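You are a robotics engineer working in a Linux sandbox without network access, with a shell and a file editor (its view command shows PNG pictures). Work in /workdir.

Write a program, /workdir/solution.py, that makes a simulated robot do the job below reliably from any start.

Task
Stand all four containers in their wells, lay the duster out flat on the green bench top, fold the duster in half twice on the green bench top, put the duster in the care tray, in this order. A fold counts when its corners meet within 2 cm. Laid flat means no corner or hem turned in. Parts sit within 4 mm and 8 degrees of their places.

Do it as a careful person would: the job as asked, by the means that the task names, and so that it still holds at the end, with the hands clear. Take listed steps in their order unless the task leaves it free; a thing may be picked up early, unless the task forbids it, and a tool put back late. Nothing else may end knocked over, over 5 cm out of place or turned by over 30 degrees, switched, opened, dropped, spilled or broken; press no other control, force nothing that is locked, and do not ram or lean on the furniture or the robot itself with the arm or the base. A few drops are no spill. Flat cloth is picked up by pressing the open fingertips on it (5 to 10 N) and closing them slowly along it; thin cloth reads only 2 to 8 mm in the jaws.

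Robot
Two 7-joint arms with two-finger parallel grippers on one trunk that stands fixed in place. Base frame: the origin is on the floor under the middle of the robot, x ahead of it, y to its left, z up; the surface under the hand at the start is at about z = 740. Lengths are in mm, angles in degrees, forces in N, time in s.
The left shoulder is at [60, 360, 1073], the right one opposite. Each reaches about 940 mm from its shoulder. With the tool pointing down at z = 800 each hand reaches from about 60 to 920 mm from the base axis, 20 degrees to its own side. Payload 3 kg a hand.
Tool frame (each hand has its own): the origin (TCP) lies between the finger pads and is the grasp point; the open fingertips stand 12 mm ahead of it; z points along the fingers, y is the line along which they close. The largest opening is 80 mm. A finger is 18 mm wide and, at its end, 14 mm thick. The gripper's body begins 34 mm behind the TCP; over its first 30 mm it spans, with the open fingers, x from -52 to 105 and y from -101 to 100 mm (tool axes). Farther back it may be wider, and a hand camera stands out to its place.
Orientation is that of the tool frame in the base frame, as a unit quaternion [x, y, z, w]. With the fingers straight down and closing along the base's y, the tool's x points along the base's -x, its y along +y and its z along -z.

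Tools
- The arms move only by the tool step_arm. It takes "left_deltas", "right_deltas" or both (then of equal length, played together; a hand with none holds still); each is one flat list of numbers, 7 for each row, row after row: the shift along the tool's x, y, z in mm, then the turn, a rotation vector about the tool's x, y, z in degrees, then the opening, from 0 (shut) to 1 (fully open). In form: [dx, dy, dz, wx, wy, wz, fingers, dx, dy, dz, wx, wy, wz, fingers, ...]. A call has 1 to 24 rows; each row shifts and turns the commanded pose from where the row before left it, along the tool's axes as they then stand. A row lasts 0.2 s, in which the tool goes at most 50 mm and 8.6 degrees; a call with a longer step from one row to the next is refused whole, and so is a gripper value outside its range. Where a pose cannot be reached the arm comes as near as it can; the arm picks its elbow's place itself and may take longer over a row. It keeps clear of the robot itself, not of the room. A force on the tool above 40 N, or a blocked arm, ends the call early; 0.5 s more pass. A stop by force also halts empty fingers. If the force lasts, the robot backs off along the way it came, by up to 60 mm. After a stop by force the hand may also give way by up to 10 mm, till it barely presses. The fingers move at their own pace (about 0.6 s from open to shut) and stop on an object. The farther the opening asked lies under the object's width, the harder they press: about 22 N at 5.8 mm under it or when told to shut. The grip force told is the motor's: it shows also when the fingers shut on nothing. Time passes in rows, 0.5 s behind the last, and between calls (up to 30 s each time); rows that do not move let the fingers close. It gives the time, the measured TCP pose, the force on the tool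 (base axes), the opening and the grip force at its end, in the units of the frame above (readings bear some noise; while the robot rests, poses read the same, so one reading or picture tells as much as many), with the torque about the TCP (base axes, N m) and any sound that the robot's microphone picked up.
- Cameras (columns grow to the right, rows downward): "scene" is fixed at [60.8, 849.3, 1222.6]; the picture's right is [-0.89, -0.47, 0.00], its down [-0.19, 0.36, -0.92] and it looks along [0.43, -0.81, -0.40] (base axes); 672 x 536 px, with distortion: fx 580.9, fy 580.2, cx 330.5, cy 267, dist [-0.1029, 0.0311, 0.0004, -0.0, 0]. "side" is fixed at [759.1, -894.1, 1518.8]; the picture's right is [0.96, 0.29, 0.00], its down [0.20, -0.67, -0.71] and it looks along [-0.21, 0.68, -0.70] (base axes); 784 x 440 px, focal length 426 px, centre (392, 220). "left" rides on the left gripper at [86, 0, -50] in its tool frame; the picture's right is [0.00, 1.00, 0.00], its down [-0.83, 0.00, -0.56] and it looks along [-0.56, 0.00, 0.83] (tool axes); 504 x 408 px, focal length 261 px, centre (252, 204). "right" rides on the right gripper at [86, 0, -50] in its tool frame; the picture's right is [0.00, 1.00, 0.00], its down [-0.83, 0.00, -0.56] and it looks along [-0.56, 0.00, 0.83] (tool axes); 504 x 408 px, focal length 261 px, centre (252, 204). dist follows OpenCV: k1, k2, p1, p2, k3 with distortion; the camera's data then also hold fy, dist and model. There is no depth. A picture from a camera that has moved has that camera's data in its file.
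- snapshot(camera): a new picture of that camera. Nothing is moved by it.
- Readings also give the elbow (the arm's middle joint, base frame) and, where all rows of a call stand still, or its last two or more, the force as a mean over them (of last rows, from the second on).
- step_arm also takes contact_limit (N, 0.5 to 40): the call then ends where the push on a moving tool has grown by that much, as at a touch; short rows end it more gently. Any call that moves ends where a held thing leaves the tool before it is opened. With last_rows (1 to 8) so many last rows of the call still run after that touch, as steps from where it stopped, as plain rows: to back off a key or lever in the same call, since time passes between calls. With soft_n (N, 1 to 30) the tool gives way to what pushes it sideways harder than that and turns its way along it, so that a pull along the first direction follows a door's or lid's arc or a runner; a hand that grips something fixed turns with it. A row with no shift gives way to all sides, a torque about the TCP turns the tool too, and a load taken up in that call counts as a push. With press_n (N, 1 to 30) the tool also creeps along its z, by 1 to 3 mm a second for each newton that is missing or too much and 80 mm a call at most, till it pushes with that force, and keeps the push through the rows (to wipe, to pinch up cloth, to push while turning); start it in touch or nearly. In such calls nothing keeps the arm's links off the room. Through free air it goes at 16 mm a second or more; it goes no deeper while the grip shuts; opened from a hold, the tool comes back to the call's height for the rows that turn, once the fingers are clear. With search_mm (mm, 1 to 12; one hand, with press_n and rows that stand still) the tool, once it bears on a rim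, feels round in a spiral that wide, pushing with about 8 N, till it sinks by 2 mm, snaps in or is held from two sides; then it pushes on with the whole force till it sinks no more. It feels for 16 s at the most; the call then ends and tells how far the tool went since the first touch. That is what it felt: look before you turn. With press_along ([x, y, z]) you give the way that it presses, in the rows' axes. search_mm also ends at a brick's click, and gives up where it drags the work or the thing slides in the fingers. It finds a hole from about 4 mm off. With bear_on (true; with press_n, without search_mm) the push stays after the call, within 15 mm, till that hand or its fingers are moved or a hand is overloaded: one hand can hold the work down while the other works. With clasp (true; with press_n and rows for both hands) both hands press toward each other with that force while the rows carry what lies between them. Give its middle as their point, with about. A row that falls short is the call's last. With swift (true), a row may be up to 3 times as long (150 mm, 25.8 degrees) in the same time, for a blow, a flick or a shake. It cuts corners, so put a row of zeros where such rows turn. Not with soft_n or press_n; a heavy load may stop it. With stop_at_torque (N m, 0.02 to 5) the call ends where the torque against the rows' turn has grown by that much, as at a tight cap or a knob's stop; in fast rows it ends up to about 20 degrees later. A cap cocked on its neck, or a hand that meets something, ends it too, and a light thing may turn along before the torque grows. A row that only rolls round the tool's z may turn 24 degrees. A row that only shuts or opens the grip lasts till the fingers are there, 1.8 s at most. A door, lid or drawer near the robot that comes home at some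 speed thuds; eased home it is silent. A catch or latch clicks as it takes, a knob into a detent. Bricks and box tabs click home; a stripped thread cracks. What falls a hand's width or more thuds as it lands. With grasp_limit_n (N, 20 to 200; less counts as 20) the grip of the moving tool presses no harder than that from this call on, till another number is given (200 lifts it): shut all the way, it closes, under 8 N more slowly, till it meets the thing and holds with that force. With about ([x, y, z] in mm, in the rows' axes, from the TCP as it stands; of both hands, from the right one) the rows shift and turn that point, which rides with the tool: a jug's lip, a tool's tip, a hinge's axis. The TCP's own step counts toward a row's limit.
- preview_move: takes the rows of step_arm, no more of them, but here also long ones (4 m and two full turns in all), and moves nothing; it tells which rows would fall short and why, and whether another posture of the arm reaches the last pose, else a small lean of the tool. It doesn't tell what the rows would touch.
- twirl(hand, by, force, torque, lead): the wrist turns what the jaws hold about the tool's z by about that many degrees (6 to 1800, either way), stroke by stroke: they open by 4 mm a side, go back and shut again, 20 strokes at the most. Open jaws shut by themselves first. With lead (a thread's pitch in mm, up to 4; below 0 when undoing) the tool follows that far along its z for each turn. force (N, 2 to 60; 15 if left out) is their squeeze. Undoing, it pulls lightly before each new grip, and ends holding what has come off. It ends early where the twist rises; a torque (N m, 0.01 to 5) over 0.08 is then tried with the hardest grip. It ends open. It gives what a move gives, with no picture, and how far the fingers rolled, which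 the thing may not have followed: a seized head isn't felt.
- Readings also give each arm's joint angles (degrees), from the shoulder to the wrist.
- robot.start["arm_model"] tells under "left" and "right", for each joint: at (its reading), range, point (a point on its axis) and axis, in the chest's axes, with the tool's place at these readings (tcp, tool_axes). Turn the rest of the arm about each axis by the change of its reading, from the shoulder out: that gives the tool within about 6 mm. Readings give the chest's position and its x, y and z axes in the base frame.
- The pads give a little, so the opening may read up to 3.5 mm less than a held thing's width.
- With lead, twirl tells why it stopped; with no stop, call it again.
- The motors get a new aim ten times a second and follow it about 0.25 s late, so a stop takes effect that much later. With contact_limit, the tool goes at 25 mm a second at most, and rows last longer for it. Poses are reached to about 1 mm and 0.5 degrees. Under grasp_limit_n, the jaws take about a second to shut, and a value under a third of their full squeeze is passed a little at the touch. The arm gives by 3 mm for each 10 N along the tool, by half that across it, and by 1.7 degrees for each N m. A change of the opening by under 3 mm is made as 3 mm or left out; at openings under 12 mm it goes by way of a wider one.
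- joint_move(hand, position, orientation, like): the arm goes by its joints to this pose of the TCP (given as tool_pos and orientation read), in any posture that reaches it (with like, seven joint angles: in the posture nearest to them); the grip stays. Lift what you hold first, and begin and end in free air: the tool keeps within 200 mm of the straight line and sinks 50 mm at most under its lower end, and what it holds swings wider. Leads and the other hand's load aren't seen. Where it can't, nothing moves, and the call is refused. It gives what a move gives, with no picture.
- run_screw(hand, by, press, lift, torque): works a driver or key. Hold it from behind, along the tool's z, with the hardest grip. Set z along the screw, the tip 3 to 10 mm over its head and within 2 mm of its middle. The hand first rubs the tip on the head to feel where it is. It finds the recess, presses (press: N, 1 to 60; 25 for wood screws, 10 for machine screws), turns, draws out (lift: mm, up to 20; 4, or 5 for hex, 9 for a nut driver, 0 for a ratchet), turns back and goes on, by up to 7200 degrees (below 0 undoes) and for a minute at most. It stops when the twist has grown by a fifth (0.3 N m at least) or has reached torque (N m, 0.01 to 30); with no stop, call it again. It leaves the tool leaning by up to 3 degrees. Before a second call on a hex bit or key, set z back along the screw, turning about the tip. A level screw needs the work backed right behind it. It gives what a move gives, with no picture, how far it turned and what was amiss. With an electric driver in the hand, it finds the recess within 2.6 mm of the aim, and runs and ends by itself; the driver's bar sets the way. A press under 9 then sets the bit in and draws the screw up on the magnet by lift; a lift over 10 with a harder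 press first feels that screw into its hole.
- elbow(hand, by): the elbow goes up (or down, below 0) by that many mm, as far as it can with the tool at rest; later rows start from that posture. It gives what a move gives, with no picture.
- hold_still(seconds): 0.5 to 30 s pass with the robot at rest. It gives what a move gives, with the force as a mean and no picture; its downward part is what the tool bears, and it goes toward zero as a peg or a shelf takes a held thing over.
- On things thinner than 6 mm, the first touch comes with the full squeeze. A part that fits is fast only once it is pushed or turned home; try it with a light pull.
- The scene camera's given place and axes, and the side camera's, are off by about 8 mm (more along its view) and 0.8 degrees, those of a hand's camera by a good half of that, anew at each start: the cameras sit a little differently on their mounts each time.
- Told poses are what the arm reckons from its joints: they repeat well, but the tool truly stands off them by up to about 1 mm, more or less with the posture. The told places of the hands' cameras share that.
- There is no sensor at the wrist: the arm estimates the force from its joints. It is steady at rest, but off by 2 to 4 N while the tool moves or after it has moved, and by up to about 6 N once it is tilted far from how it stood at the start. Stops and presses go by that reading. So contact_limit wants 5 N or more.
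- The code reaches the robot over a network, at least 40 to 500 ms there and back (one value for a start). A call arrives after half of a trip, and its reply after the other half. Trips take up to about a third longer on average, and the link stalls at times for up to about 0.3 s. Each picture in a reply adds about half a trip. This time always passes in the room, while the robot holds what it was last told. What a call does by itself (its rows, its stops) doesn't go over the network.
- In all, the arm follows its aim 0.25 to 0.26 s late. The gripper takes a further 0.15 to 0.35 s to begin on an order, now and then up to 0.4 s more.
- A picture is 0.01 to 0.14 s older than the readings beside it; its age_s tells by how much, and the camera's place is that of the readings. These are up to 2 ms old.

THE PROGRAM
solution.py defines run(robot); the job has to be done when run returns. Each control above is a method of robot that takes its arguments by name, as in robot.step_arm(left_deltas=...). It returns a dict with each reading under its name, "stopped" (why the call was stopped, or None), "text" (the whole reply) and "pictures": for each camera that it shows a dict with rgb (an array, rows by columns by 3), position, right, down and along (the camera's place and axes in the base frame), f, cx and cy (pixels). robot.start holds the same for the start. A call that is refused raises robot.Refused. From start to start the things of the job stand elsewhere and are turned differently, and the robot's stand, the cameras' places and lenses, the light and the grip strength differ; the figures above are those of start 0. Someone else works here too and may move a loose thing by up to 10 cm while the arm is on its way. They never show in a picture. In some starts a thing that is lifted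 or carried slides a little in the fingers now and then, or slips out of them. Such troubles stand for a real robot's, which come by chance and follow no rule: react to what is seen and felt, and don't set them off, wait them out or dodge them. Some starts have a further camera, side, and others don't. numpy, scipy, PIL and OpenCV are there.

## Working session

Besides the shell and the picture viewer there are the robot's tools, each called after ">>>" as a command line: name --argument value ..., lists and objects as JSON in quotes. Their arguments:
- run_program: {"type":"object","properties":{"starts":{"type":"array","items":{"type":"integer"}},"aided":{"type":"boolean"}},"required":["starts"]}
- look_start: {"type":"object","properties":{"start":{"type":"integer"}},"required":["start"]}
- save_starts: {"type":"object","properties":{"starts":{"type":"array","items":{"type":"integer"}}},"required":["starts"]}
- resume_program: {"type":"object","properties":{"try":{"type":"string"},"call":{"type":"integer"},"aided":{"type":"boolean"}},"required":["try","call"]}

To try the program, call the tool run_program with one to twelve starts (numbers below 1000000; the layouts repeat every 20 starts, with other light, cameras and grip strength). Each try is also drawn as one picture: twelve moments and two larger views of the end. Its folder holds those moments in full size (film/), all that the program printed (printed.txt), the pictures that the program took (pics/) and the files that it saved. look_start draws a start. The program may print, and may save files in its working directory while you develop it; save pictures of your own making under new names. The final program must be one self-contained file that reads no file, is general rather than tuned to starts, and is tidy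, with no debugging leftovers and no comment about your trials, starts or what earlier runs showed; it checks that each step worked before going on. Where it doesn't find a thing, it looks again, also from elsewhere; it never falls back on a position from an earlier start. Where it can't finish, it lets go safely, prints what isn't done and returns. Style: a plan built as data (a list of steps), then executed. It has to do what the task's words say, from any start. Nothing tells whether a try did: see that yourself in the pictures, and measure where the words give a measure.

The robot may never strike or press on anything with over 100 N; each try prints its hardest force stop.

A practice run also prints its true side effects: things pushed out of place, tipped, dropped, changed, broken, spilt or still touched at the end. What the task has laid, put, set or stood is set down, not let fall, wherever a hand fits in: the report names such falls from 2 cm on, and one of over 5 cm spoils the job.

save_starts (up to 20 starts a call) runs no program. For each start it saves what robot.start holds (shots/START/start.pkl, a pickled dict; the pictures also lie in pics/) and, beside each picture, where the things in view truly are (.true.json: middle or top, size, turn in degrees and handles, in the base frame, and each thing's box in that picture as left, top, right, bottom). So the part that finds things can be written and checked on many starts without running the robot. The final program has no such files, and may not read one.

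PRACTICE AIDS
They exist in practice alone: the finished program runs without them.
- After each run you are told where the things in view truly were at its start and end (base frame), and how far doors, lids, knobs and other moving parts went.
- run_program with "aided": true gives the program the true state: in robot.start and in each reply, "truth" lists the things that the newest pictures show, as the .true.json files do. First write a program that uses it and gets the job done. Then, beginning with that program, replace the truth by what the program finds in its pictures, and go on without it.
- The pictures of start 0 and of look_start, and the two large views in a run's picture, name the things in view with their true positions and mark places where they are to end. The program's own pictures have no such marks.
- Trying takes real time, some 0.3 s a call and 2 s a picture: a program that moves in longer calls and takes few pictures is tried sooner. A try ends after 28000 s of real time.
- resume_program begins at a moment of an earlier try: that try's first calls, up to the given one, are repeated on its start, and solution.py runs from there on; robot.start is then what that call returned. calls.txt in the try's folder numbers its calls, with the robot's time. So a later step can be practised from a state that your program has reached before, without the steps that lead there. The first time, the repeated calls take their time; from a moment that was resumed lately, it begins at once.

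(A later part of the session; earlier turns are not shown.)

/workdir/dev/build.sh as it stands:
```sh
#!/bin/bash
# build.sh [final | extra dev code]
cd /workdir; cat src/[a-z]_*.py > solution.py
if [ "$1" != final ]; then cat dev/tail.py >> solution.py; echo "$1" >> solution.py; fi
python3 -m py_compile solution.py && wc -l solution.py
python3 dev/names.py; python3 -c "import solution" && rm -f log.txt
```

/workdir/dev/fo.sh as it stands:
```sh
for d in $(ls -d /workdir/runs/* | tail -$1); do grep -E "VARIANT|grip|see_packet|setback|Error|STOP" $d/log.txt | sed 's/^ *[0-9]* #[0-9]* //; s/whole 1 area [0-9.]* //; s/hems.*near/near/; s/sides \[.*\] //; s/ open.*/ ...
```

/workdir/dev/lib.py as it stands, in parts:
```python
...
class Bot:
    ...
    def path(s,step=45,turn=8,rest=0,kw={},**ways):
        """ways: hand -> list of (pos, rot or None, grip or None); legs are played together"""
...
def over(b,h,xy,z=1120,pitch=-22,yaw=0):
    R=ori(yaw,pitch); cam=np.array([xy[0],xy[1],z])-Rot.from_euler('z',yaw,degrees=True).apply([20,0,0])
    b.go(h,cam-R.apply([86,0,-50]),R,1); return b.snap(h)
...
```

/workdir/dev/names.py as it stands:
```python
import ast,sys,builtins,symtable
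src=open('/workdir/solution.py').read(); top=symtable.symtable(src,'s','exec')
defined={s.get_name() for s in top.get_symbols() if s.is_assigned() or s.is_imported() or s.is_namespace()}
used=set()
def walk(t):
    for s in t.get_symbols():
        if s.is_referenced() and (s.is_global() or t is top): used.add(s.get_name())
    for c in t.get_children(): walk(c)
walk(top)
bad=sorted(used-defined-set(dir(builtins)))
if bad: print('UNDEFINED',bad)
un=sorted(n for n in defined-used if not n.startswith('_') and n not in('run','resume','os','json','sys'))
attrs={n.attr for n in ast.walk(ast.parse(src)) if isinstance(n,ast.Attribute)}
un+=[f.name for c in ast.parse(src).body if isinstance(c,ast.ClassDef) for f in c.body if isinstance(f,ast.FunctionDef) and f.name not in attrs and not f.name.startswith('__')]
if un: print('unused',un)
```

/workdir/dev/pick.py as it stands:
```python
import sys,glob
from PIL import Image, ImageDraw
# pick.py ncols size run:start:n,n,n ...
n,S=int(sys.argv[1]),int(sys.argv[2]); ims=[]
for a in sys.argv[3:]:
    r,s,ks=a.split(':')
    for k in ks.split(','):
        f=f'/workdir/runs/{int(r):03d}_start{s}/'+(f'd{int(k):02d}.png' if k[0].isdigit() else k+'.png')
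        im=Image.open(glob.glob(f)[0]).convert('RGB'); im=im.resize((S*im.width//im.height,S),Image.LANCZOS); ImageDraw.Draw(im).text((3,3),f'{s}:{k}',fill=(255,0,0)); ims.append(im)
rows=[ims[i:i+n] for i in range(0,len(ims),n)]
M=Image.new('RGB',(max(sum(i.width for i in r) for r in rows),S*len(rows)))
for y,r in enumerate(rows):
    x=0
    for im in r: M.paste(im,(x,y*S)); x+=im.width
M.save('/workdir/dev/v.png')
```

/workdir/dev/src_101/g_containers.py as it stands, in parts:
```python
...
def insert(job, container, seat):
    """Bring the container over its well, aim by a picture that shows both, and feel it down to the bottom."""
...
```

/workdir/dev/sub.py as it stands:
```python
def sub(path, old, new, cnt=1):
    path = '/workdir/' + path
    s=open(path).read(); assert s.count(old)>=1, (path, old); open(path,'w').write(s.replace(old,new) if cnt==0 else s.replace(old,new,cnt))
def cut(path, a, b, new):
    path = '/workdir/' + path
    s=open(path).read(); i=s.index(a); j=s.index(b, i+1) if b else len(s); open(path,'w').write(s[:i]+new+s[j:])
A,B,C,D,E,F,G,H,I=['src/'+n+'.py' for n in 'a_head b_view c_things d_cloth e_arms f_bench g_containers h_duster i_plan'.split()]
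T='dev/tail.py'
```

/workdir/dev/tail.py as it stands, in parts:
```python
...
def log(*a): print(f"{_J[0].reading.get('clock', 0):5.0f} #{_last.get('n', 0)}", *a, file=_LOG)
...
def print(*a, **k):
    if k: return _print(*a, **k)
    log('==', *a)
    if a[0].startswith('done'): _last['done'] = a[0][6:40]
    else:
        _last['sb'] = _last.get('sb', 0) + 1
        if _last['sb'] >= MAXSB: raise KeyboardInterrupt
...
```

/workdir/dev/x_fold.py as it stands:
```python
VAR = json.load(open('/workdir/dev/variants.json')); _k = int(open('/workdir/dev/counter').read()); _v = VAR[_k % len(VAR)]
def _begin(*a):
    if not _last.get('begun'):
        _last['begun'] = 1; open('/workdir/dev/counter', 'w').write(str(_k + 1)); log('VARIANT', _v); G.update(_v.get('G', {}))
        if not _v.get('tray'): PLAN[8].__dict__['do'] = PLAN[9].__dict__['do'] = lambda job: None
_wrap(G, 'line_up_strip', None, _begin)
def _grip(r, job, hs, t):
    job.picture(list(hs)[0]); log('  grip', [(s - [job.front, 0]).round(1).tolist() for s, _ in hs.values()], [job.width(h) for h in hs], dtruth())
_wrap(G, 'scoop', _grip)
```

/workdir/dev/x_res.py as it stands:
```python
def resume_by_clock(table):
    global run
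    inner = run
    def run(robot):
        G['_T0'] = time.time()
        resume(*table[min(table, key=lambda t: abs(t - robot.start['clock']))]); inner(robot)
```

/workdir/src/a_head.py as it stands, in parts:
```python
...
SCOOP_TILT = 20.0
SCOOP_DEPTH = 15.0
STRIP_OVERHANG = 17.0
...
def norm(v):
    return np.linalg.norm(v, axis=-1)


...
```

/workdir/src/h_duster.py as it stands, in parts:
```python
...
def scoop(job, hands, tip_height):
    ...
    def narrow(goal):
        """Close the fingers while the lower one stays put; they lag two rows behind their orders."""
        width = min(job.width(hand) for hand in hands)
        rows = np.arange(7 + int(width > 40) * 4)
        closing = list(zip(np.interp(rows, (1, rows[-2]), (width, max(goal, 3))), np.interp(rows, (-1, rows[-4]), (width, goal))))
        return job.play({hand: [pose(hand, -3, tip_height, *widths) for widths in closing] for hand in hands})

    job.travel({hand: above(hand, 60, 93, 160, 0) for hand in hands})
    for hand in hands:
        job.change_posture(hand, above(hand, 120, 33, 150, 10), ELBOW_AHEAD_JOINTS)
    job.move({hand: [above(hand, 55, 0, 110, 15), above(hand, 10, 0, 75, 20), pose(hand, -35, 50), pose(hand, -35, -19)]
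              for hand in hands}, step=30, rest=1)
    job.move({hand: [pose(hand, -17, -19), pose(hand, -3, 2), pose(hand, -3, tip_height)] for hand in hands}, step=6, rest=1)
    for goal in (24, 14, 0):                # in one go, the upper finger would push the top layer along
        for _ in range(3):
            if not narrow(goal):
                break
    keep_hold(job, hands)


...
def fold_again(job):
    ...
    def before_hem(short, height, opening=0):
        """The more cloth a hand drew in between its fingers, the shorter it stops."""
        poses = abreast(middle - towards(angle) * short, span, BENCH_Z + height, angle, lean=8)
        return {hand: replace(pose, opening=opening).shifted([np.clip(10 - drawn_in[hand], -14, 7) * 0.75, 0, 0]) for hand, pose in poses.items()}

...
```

```bash
cd /workdir; cat > dev/f4.py <<'EOF'
import re,sys,glob,numpy as np
np.set_printoptions(precision=0,suppress=True,linewidth=200)
for r in sys.argv[1:]:
  for d in sorted(glob.glob(f'/workdir/runs/{r}_start*'),key=lambda d:int(d.split('start')[-1])):
    try: t=open(d+'/log.txt').read()
    except FileNotFoundError: continue
    m=re.search(r'survey front ([\d.]+)',t); xe=float(m[1]) if m else 239; strip=None; held=None
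    for m in re.finditer(r'cloth (\d+) (see_strip|see_packet|fold_again) .* L (\[.*?\]) W (\[.*?\]) ang ([-\d.]+) stray ([\d.inf]+) blunt ([\d.inf]+) hems \d+ near (\[.*?\]) T (\(.*\)) sides',t):
        C=np.array([[int(v) for v in c.split(',')] for c in re.findall(r'\((.*?)\)',m[9])])
        if m[2]=='see_strip': strip=C; held=None
        elif m[2]=='fold_again': held=C
        elif strip is not None and held is not None:
            o=np.argsort(strip[:,0]); near,far=o[:2],o[2:]
            near=near[np.argsort(strip[near,2])]; far=far[np.argsort(strip[far,2])]
            print(d[14:].replace('_start',':'),'over(bot,top)',xe-strip[near,0],'dy',strip[near[1],1]-strip[near[0],1],'z',strip[near,2],'depth',held[near,2]-80,'drag',strip[far,0]-held[far,0],'end x(outer,inner,far0,far1)',C[[*near,*far],0]-C[far,0].max(),'y',C[[*near,*far],1]-C[far,1].max(),'L',m[3],'spread %.0f'%np.linalg.norm(C[:,None]-C,axis=-1).max())
            strip=None
EOF
python3 dev/f4.py 08[5-9] 09[01] 10[2-5]
```

```text
085:61 over(bot,top) [18. 16.] dy 2 z [-6  1] depth [26 26] drag [19 19] end x(outer,inner,far0,far1) [13 19 -2  0] y [-5  2 -1  0] L [154.1 161.9] spread 21
085:61 over(bot,top) [18. 15.] dy 3 z [-1  0] depth [11 15] drag [13 14] end x(outer,inner,far0,far1) [-3  4 -4  0] y [-7  0  0 -1] L [156.5 163.2] spread 10
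085:63 over(bot,top) [20. 19.] dy 1 z [-2  0] depth [14 16] drag [14 14] end x(outer,inner,far0,far1) [-3  1 -3  0] y [-1 -1 -1  0] L [157.7 163.7] spread 8
085:64 over(bot,top) [19. 17.] dy 1 z [-3  0] depth [15 15] drag [3 3] end x(outer,inner,far0,far1) [-4  0 -2  0] y [-4 -3 -1  0] L [154.9 161. ] spread 8
085:66 over(bot,top) [11. 15.] dy -3 z [1 6] depth [ 8 23] drag [15 18] end x(outer,inner,far0,far1) [-16   3   0  -8] y [ 4  3 -1  0] L [156.2 167. ] spread 19
085:70 over(bot,top) [17. 14.] dy -2 z [-10  12] depth [ 0 35] drag [28 31] end x(outer,inner,far0,far1) [ 3 22 -1  0] y [-13 -10  -3   0] L [152.5 165.3] spread 29
085:72 over(bot,top) [20. 18.] dy 2 z [-1  0] depth [20 24] drag [16 16] end x(outer,inner,far0,far1) [ 9 14  0  0] y [-4  0  0 -2] L [158.8 161.5] spread 14
085:73 over(bot,top) [19. 20.] dy 2 z [-8  0] depth [23 28] drag [17 17] end x(outer,inner,far0,far1) [-9  1 -3  0] y [-1  0 -2  0] L [155.5 163.8] spread 12
085:75 over(bot,top) [19. 16.] dy 0 z [-1  2] depth [11  7] drag [3 4] end x(outer,inner,far0,far1) [-15 -11  -1   0] y [ 2  0  0 -2] L [159.9 160.2] spread 16
085:77 over(bot,top) [19. 18.] dy 0 z [-7  3] depth [22 24] drag [16 16] end x(outer,inner,far0,far1) [-3  3 -8  0] y [ 2  3  0 -1] L [156.3 166. ] spread 12
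085:79 over(bot,top) [17. 14.] dy 1 z [-2  4] depth [-3 -5] drag [3 3] end x(outer,inner,far0,far1) [-15 -15  -6   0] y [-2  0  0  0] L [156.9 163. ] spread 16
091:80 over(bot,top) [19. 16.] dy 3 z [-7 -4] depth [ 5 34] drag [22 23] end x(outer,inner,far0,far1) [-18   2  -4   0] y [-15   0  -2   0] L [153.7 165.5] spread 28
091:81 over(bot,top) [18. 17.] dy 1 z [-7 -4] depth [15 15] drag [12 13] end x(outer,inner,far0,far1) [ 0  4 -2  0] y [-2 -2 -1  0] L [156.7 163.7] spread 6
091:82 over(bot,top) [16. 17.] dy 2 z [-2  0] depth [11 14] drag [19 20] end x(outer,inner,far0,far1) [-15  -4   0  -7] y [-2  0  0  0] L [155.2 160.9] spread 18
091:83 over(bot,top) [19. 17.] dy 4 z [-1  0] depth [16 20] drag [15 16] end x(outer,inner,far0,far1) [10 14 -3  0] y [-3 -1  0 -1] L [157.6 162.3] spread 17
091:84 over(bot,top) [18. 19.] dy 3 z [-2  1] depth [14 16] drag [17 17] end x(outer,inner,far0,far1) [-6  1  0 -1] y [-3 -1 -1  0] L [155.9 162.4] spread 10
091:85 over(bot,top) [18. 15.] dy 3 z [0 4] depth [16 18] drag [14 14] end x(outer,inner,far0,far1) [-7  1 -6  0] y [ 0  0 -2  0] L [156.5 160.8] spread 8
091:86 over(bot,top) [17. 14.] dy 2 z [-4 -2] depth [14 12] drag [5 5] end x(outer,inner,far0,far1) [-2  2 -2  0] y [-3 -1  0  0] L [157.2 162.9] spread 6
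091:87 over(bot,top) [17. 15.] dy 4 z [0 1] depth [19 23] drag [17 17] end x(outer,inner,far0,far1) [-5  1 -4  0] y [-5 -3 -1  0] L [156.4 162.2] spread 10
091:88 over(bot,top) [17. 14.] dy 2 z [0 3] depth [ 2 -1] drag [3 3] end x(outer,inner,far0,far1) [-12 -11  -4   0] y [ 1  3 -1  0] L [157.6 161.2] spread 12
091:89 over(bot,top) [19. 12.] dy 0 z [0 0] depth [29 10] drag [14 19] end x(outer,inner,far0,far1) [  7 -14   0 -10] y [ 6  4 -3  0] L [156.1 167.9] spread 21
091:90 over(bot,top) [18. 16.] dy 1 z [-5  1] depth [ 1 -1] drag [3 3] end x(outer,inner,far0,far1) [-11 -10  -3   0] y [-1 -1 -1  0] L [157.7 161.2] spread 11
091:91 over(bot,top) [13. 15.] dy 2 z [-2  1] depth [15 32] drag [20 24] end x(outer,inner,far0,far1) [-17   5   0  -3] y [-2 -4 -3  0] L [152.9 166.7] spread 22
102:91 over(bot,top) [13 15] dy 2 z [-2  1] depth [ 8 15] drag [11 11] end x(outer,inner,far0,far1) [-13   0   0   0] y [-1  1  0  0] L [155.1 160.6] spread 14
104:91 over(bot,top) [ 9 11] dy 3 z [0 3] depth [ 8 16] drag [11 11] end x(outer,inner,far0,far1) [-15   1   0   0] y [0 1 0 0] L [156.  161.3] spread 16
105:91 over(bot,top) [13 15] dy 2 z [-2  1] depth [10 17] drag [9 9] end x(outer,inner,far0,far1) [-13   2  -1   0] y [-1  0  0  0] L [156.1 163. ] spread 15
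```

```bash
cd /workdir; sed -i 's/xe=float(re.search(r.survey front (\[\\d.\]+).,t)\[1\]); strip=None/m=re.search(r"survey front ([\\d.]+)",t); xe=float(m[1]) if m else 239; strip=None/' dev/f3.py; python3 dev/f3.py 102 104 105 | head -3; python3 dev/pick.py 3 520 102:91:1,4,8 105:91:4,7,8
```

```text
102:91 drag [11.  9.] over [17. 17.] ang 0 -> -3.9 L [155.1 160.6] top-bot [-6.  0.  4.] x [  0   0   0 -13] spread 14
104:91 drag [11. 12.] over [12. 15.] ang -1 -> -6.1 L [156.  161.3] top-bot [-7.  0.  3.] x [  0   0   1 -15] spread 16
105:91 drag [ 9. 10.] over [16. 17.] ang -1 -> -6.1 L [156.1 163. ] top-bot [-5. -0.  3.] x [ -1   0   2 -13] spread 15
```

View /workdir/dev/v.png

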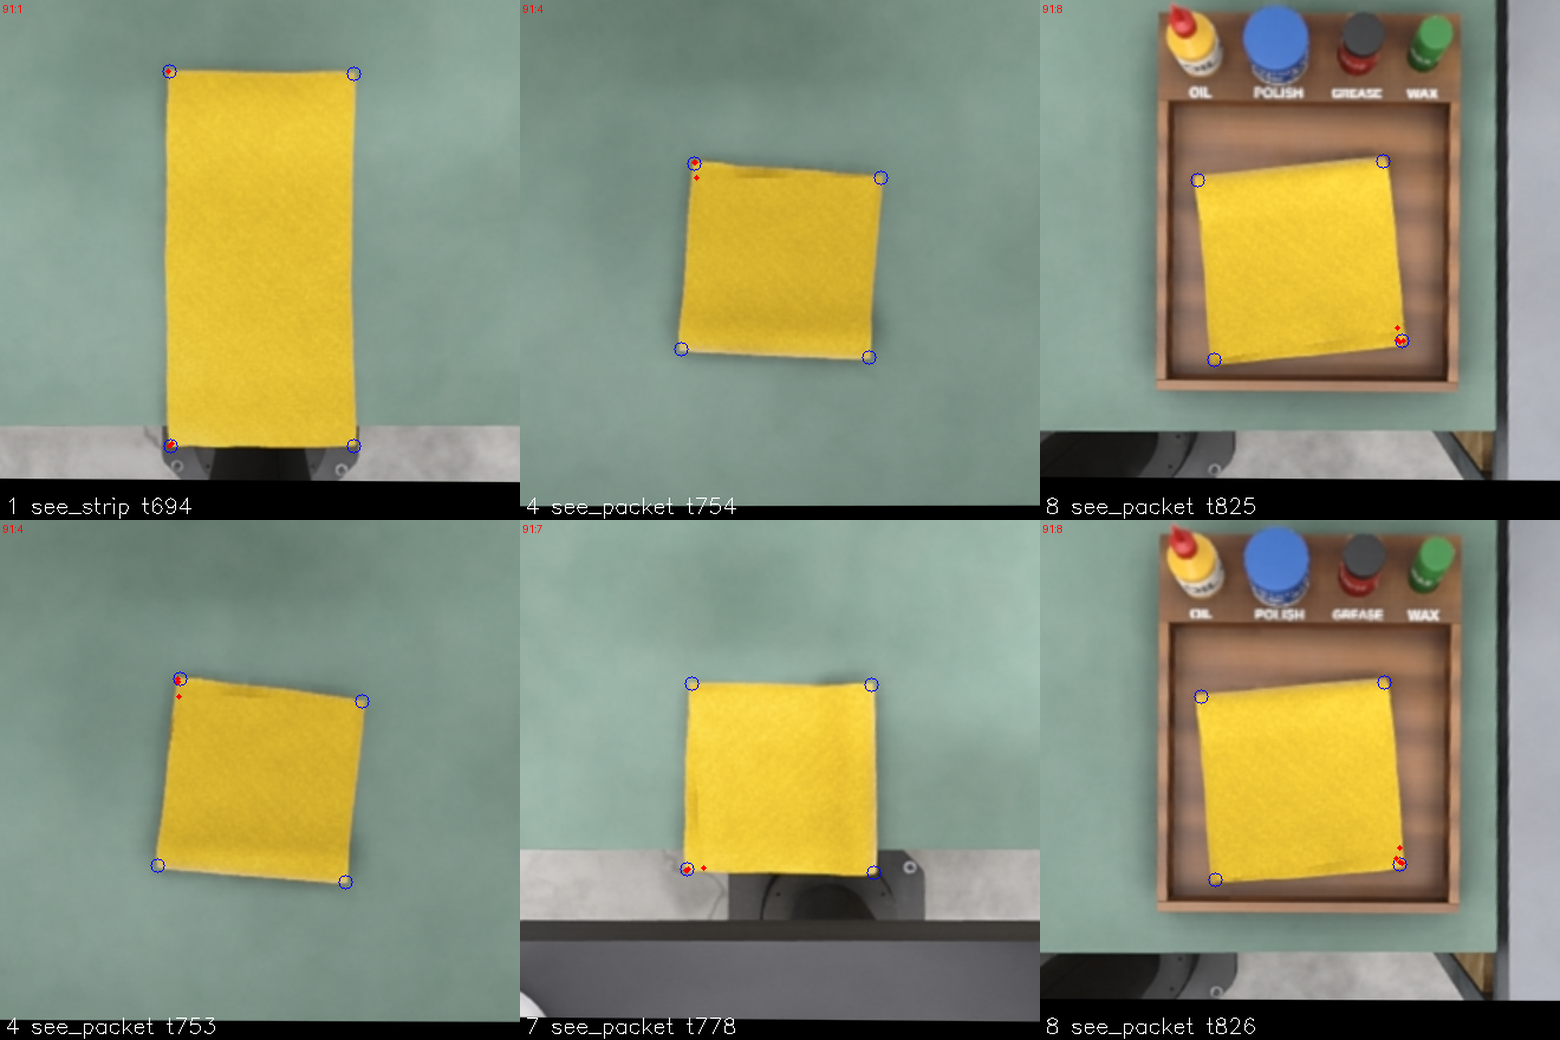

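```bash
cd /workdir; cat > /tmp/e.py <<'EOF'
import sys; sys.path.insert(0,'/workdir/dev')
from sub import *
sub(H,'''        rows = np.arange(7 + int(width > 40) * 4)
''','''        rows = np.arange(max(width - goal, 10) // 3.2 + 4)
''')
sub(H,'for goal in (24, 14, 0):                # in one go, the upper finger would push the top layer along','for goal in (14, 0):                    # in one go, the upper finger would push the top layer along')
sub(H,'np.clip(10 - drawn_in[hand], -14, 7) * 0.75','np.clip(14 - drawn_in[hand], -14, 9) * 0.75')
sub(A,'SCOOP_DEPTH = 15.0','SCOOP_DEPTH = 17.0')
EOF
python3 /tmp/e.py; python3 -c "
import numpy as np
for w,g in ((80.1,14),(14.1,0),(40,14),(2.5,0)):
    rows=np.arange(max(w-g,10)//3.2+4); print(len(rows), np.interp(rows,(1,rows[-2]),(w,max(g,3))).round(1), np.interp(rows,(-1,rows[-4]),(w,g)).round(1))
"; echo '[{}, {"G":{"STRIP_OVERHANG":13}}]' > dev/variants.json; echo 0 > dev/counter
dev/build.sh "$(cat dev/x_res.py dev/x_fold.py)
resume_by_clock({692: ('091_start91', 7), 905: ('091_start80', 7)}); LIMIT=500; MAXSB=1"
```

```text
24 [80.1 80.1 77.  73.8 70.7 67.5 64.4 61.2 58.1 54.9 51.8 48.6 45.5 42.3
 39.2 36.  32.9 29.7 26.6 23.4 20.3 17.1 14.  14. ] [77.  73.8 70.7 67.5 64.4 61.2 58.1 54.9 51.8 48.6 45.5 42.3 39.2 36.
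 32.9 29.7 26.6 23.4 20.3 17.1 14.  14.  14.  14. ]
8 [14.1 14.1 11.9  9.7  7.4  5.2  3.   3. ] [11.3  8.5  5.6  2.8  0.   0.   0.   0. ]
12 [40.  40.  37.1 34.2 31.3 28.4 25.6 22.7 19.8 16.9 14.  14. ] [37.1 34.2 31.3 28.4 25.6 22.7 19.8 16.9 14.  14.  14.  14. ]
7 [2.5 2.5 2.6 2.8 2.9 3.  3. ] [1.9 1.2 0.6 0.  0.  0.  0. ]
2098 solution.py
unused ['load_state', 'st']
```

>>> resume_program --try "091_start91" --call 355 --aided true

```text
start 91: the program ran to its end; ended at 754 s after 24 calls; force stops 0; side effects: none; picture: runs/106_start91/film.png
truly, at the start (base frame, mm): light oil bottle middle [458.0, 221.0, 790.0], turned 30.0 degrees; metal polish pot middle [669.0, 98.0, 766.0], turned 154.0 degrees; grease tub middle [362.0, 103.0, 770.0], turned 163.0 degrees; wax stick middle [516.0, 335.0, 771.0], turned 111.0 degrees; duster middle [474.0, -82.0, 761.0], its own corners [[478.0, -98.0, 741.0], [426.0, 14.0, 745.0], [416.0, -124.0, 751.0], [545.0, -225.0, 741.0]], 27% lying open; green bench top top [510.0, -85.0, 740.0], turned 90.0 degrees; care tray top [404.0, -400.0, 748.0], turned 90.0 degrees; light switch rocker middle [784.0, 200.0, 1193.0], turned to 7.0 degrees (shut -7.0, open 7.0); care tray middle [435.0, -400.0, 754.0], turned -90.0 degrees; door lever middle [822.0, 561.0, 1021.0], turned to -0.0 degrees (shut 0.0, open 40.0)
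truly, at the end (base frame, mm): light oil bottle middle [548.0, -316.0, 798.0], turned 43.0 degrees; metal polish pot middle [549.0, -377.0, 774.0], turned -131.0 degrees; grease tub middle [549.0, -440.0, 778.0], turned -122.0 degrees; wax stick middle [549.0, -491.0, 779.0], turned -129.0 degrees; duster middle [462.0, 5.0, 744.0], its own corners [[528.0, 77.0, 748.0], [536.0, 76.0, 741.0], [537.0, 76.0, 743.0], [542.0, 77.0, 744.0]], 26% lying open; green bench top top [510.0, -85.0, 740.0], turned 90.0 degrees; care tray top [402.0, -400.0, 748.0], turned 90.0 degrees; light switch rocker middle [784.0, 200.0, 1193.0], turned to 7.0 degrees (shut -7.0, open 7.0); door lever middle [822.0, 561.0, 1021.0], turned to -0.0 degrees (shut 0.0, open 40.0)
truly, parts that move: light switch rocker turns from -7 (shut) to 7 (open) degrees: 7 at the start, 7 to 7 on the way, 7 at the end; door lever turns from 0 (shut) to 40 (open) degrees: -0 at the start, -0 to -0 on the way, -0 at the end
last done: check the wells and take the hands; setbacks 0; end 754s real 68s cpu 2
```

>>> resume_program --try "091_start91" --call 355 --aided true

```text
start 91: the program ran to its end; ended at 774 s after 31 calls; force stops 0; side effects: none; picture: runs/107_start91/film.png
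truly, at the start (base frame, mm): light oil bottle middle [458.0, 221.0, 790.0], turned 30.0 degrees; metal polish pot middle [669.0, 98.0, 766.0], turned 154.0 degrees; grease tub middle [362.0, 103.0, 770.0], turned 163.0 degrees; wax stick middle [516.0, 335.0, 771.0], turned 111.0 degrees; duster middle [474.0, -82.0, 761.0], its own corners [[478.0, -98.0, 741.0], [426.0, 14.0, 745.0], [416.0, -124.0, 751.0], [545.0, -225.0, 741.0]], 27% lying open; green bench top top [510.0, -85.0, 740.0], turned 90.0 degrees; care tray top [404.0, -400.0, 748.0], turned 90.0 degrees; light switch rocker middle [784.0, 200.0, 1193.0], turned to 7.0 degrees (shut -7.0, open 7.0); care tray middle [435.0, -400.0, 754.0], turned -90.0 degrees; door lever middle [822.0, 561.0, 1021.0], turned to -0.0 degrees (shut 0.0, open 40.0)
truly, at the end (base frame, mm): light oil bottle middle [548.0, -316.0, 798.0], turned 43.0 degrees; metal polish pot middle [549.0, -377.0, 774.0], turned -131.0 degrees; grease tub middle [549.0, -440.0, 778.0], turned -122.0 degrees; wax stick middle [549.0, -491.0, 779.0], turned -129.0 degrees; duster middle [460.0, 7.0, 744.0], its own corners [[526.0, 77.0, 747.0], [535.0, 78.0, 741.0], [534.0, 79.0, 743.0], [539.0, 79.0, 744.0]], 27% lying open; green bench top top [510.0, -85.0, 740.0], turned 90.0 degrees; care tray top [402.0, -400.0, 748.0], turned 90.0 degrees; light switch rocker middle [784.0, 200.0, 1193.0], turned to 7.0 degrees (shut -7.0, open 7.0); door lever middle [822.0, 561.0, 1021.0], turned to -0.0 degrees (shut 0.0, open 40.0)
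truly, parts that move: light switch rocker turns from -7 (shut) to 7 (open) degrees: 7 at the start, 7 to 7 on the way, 7 at the end; door lever turns from 0 (shut) to 40 (open) degrees: -0 at the start, -0 to -0 on the way, -0 at the end
last done: check the wells and take the hands; setbacks 0; end 774s real 108s cpu 3
```

```bash
cd /workdir; bash dev/fo.sh 2; python3 dev/f3.py 106 107 | head -2; python3 dev/f4.py 106 107
```

```text
VARIANT {}
  grip [[0.3, 65.5], [-0.3, -68.5]] [2.4, 2.6] T (235,72,18) (537,76,1) (537,77,3) (232,73,25) max 306
cloth 4 see_packet L [158.8 166.2] W [160.3 159.5] ang -1.1 stray 1.7 blunt 4.9 near [140.  138.4] T (528,77,8) (536,76,1) (537,76,3) (542,77,4) max 15
VARIANT {'G': {'STRIP_OVERHANG': 13}}
  grip [[2.0, 67.7], [2.0, -66.3]] [2.9, 2.6] T (236,75,17) (539,78,1) (539,79,3) (234,77,25) max 306
cloth 5 see_packet L [158.3 164.7] W [160.8 157.9] ang -1.5 stray 1.4 blunt 3.6 near [136.7 136.6] T (526,77,7) (535,78,1) (534,79,3) (539,79,4) max 13
106:91 drag [8. 7.] over [16. 17.] ang -0 -> -1.1 L [158.8 166.2] top-bot [-2.  1.  4.] x [-1  0  5 -9] spread 15
107:91 drag [10. 12.] over [13. 13.] ang -1 -> -1.5 L [158.3 164.7] top-bot [-2. -0.  4.] x [ 0 -1  4 -9] spread 13
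106:91 over(bot,top) [13 15] dy 2 z [-2  1] depth [ 9 16] drag [8 8] end x(outer,inner,far0,far1) [-9  5 -1  0] y [1 1 0 0] L [158.8 166.2] spread 15
107:91 over(bot,top) [10 12] dy 2 z [0 3] depth [10 17] drag [11 12] end x(outer,inner,far0,far1) [-9  4  0 -1] y [-2  0 -1  0] L [158.3 164.7] spread 13
```

```bash
cd /workdir; dev/build.sh "LIMIT=2700; MAXSB=25"; tail -3 solution.py
```

```text
2083 solution.py
unused ['load_state', 'st']
_wrap(G, 'find_again', lambda r, v, c, s: log(f"  again {c.name} mid {r.middle(c)} m {r.match:.2f} was {s.match:.2f}", _tr(c)))
_wrap(G, 'draw_clear', lambda r, job, c, s: log('  drawn clear', job.place('right'), job.place('left')))
LIMIT=2700; MAXSB=25
```

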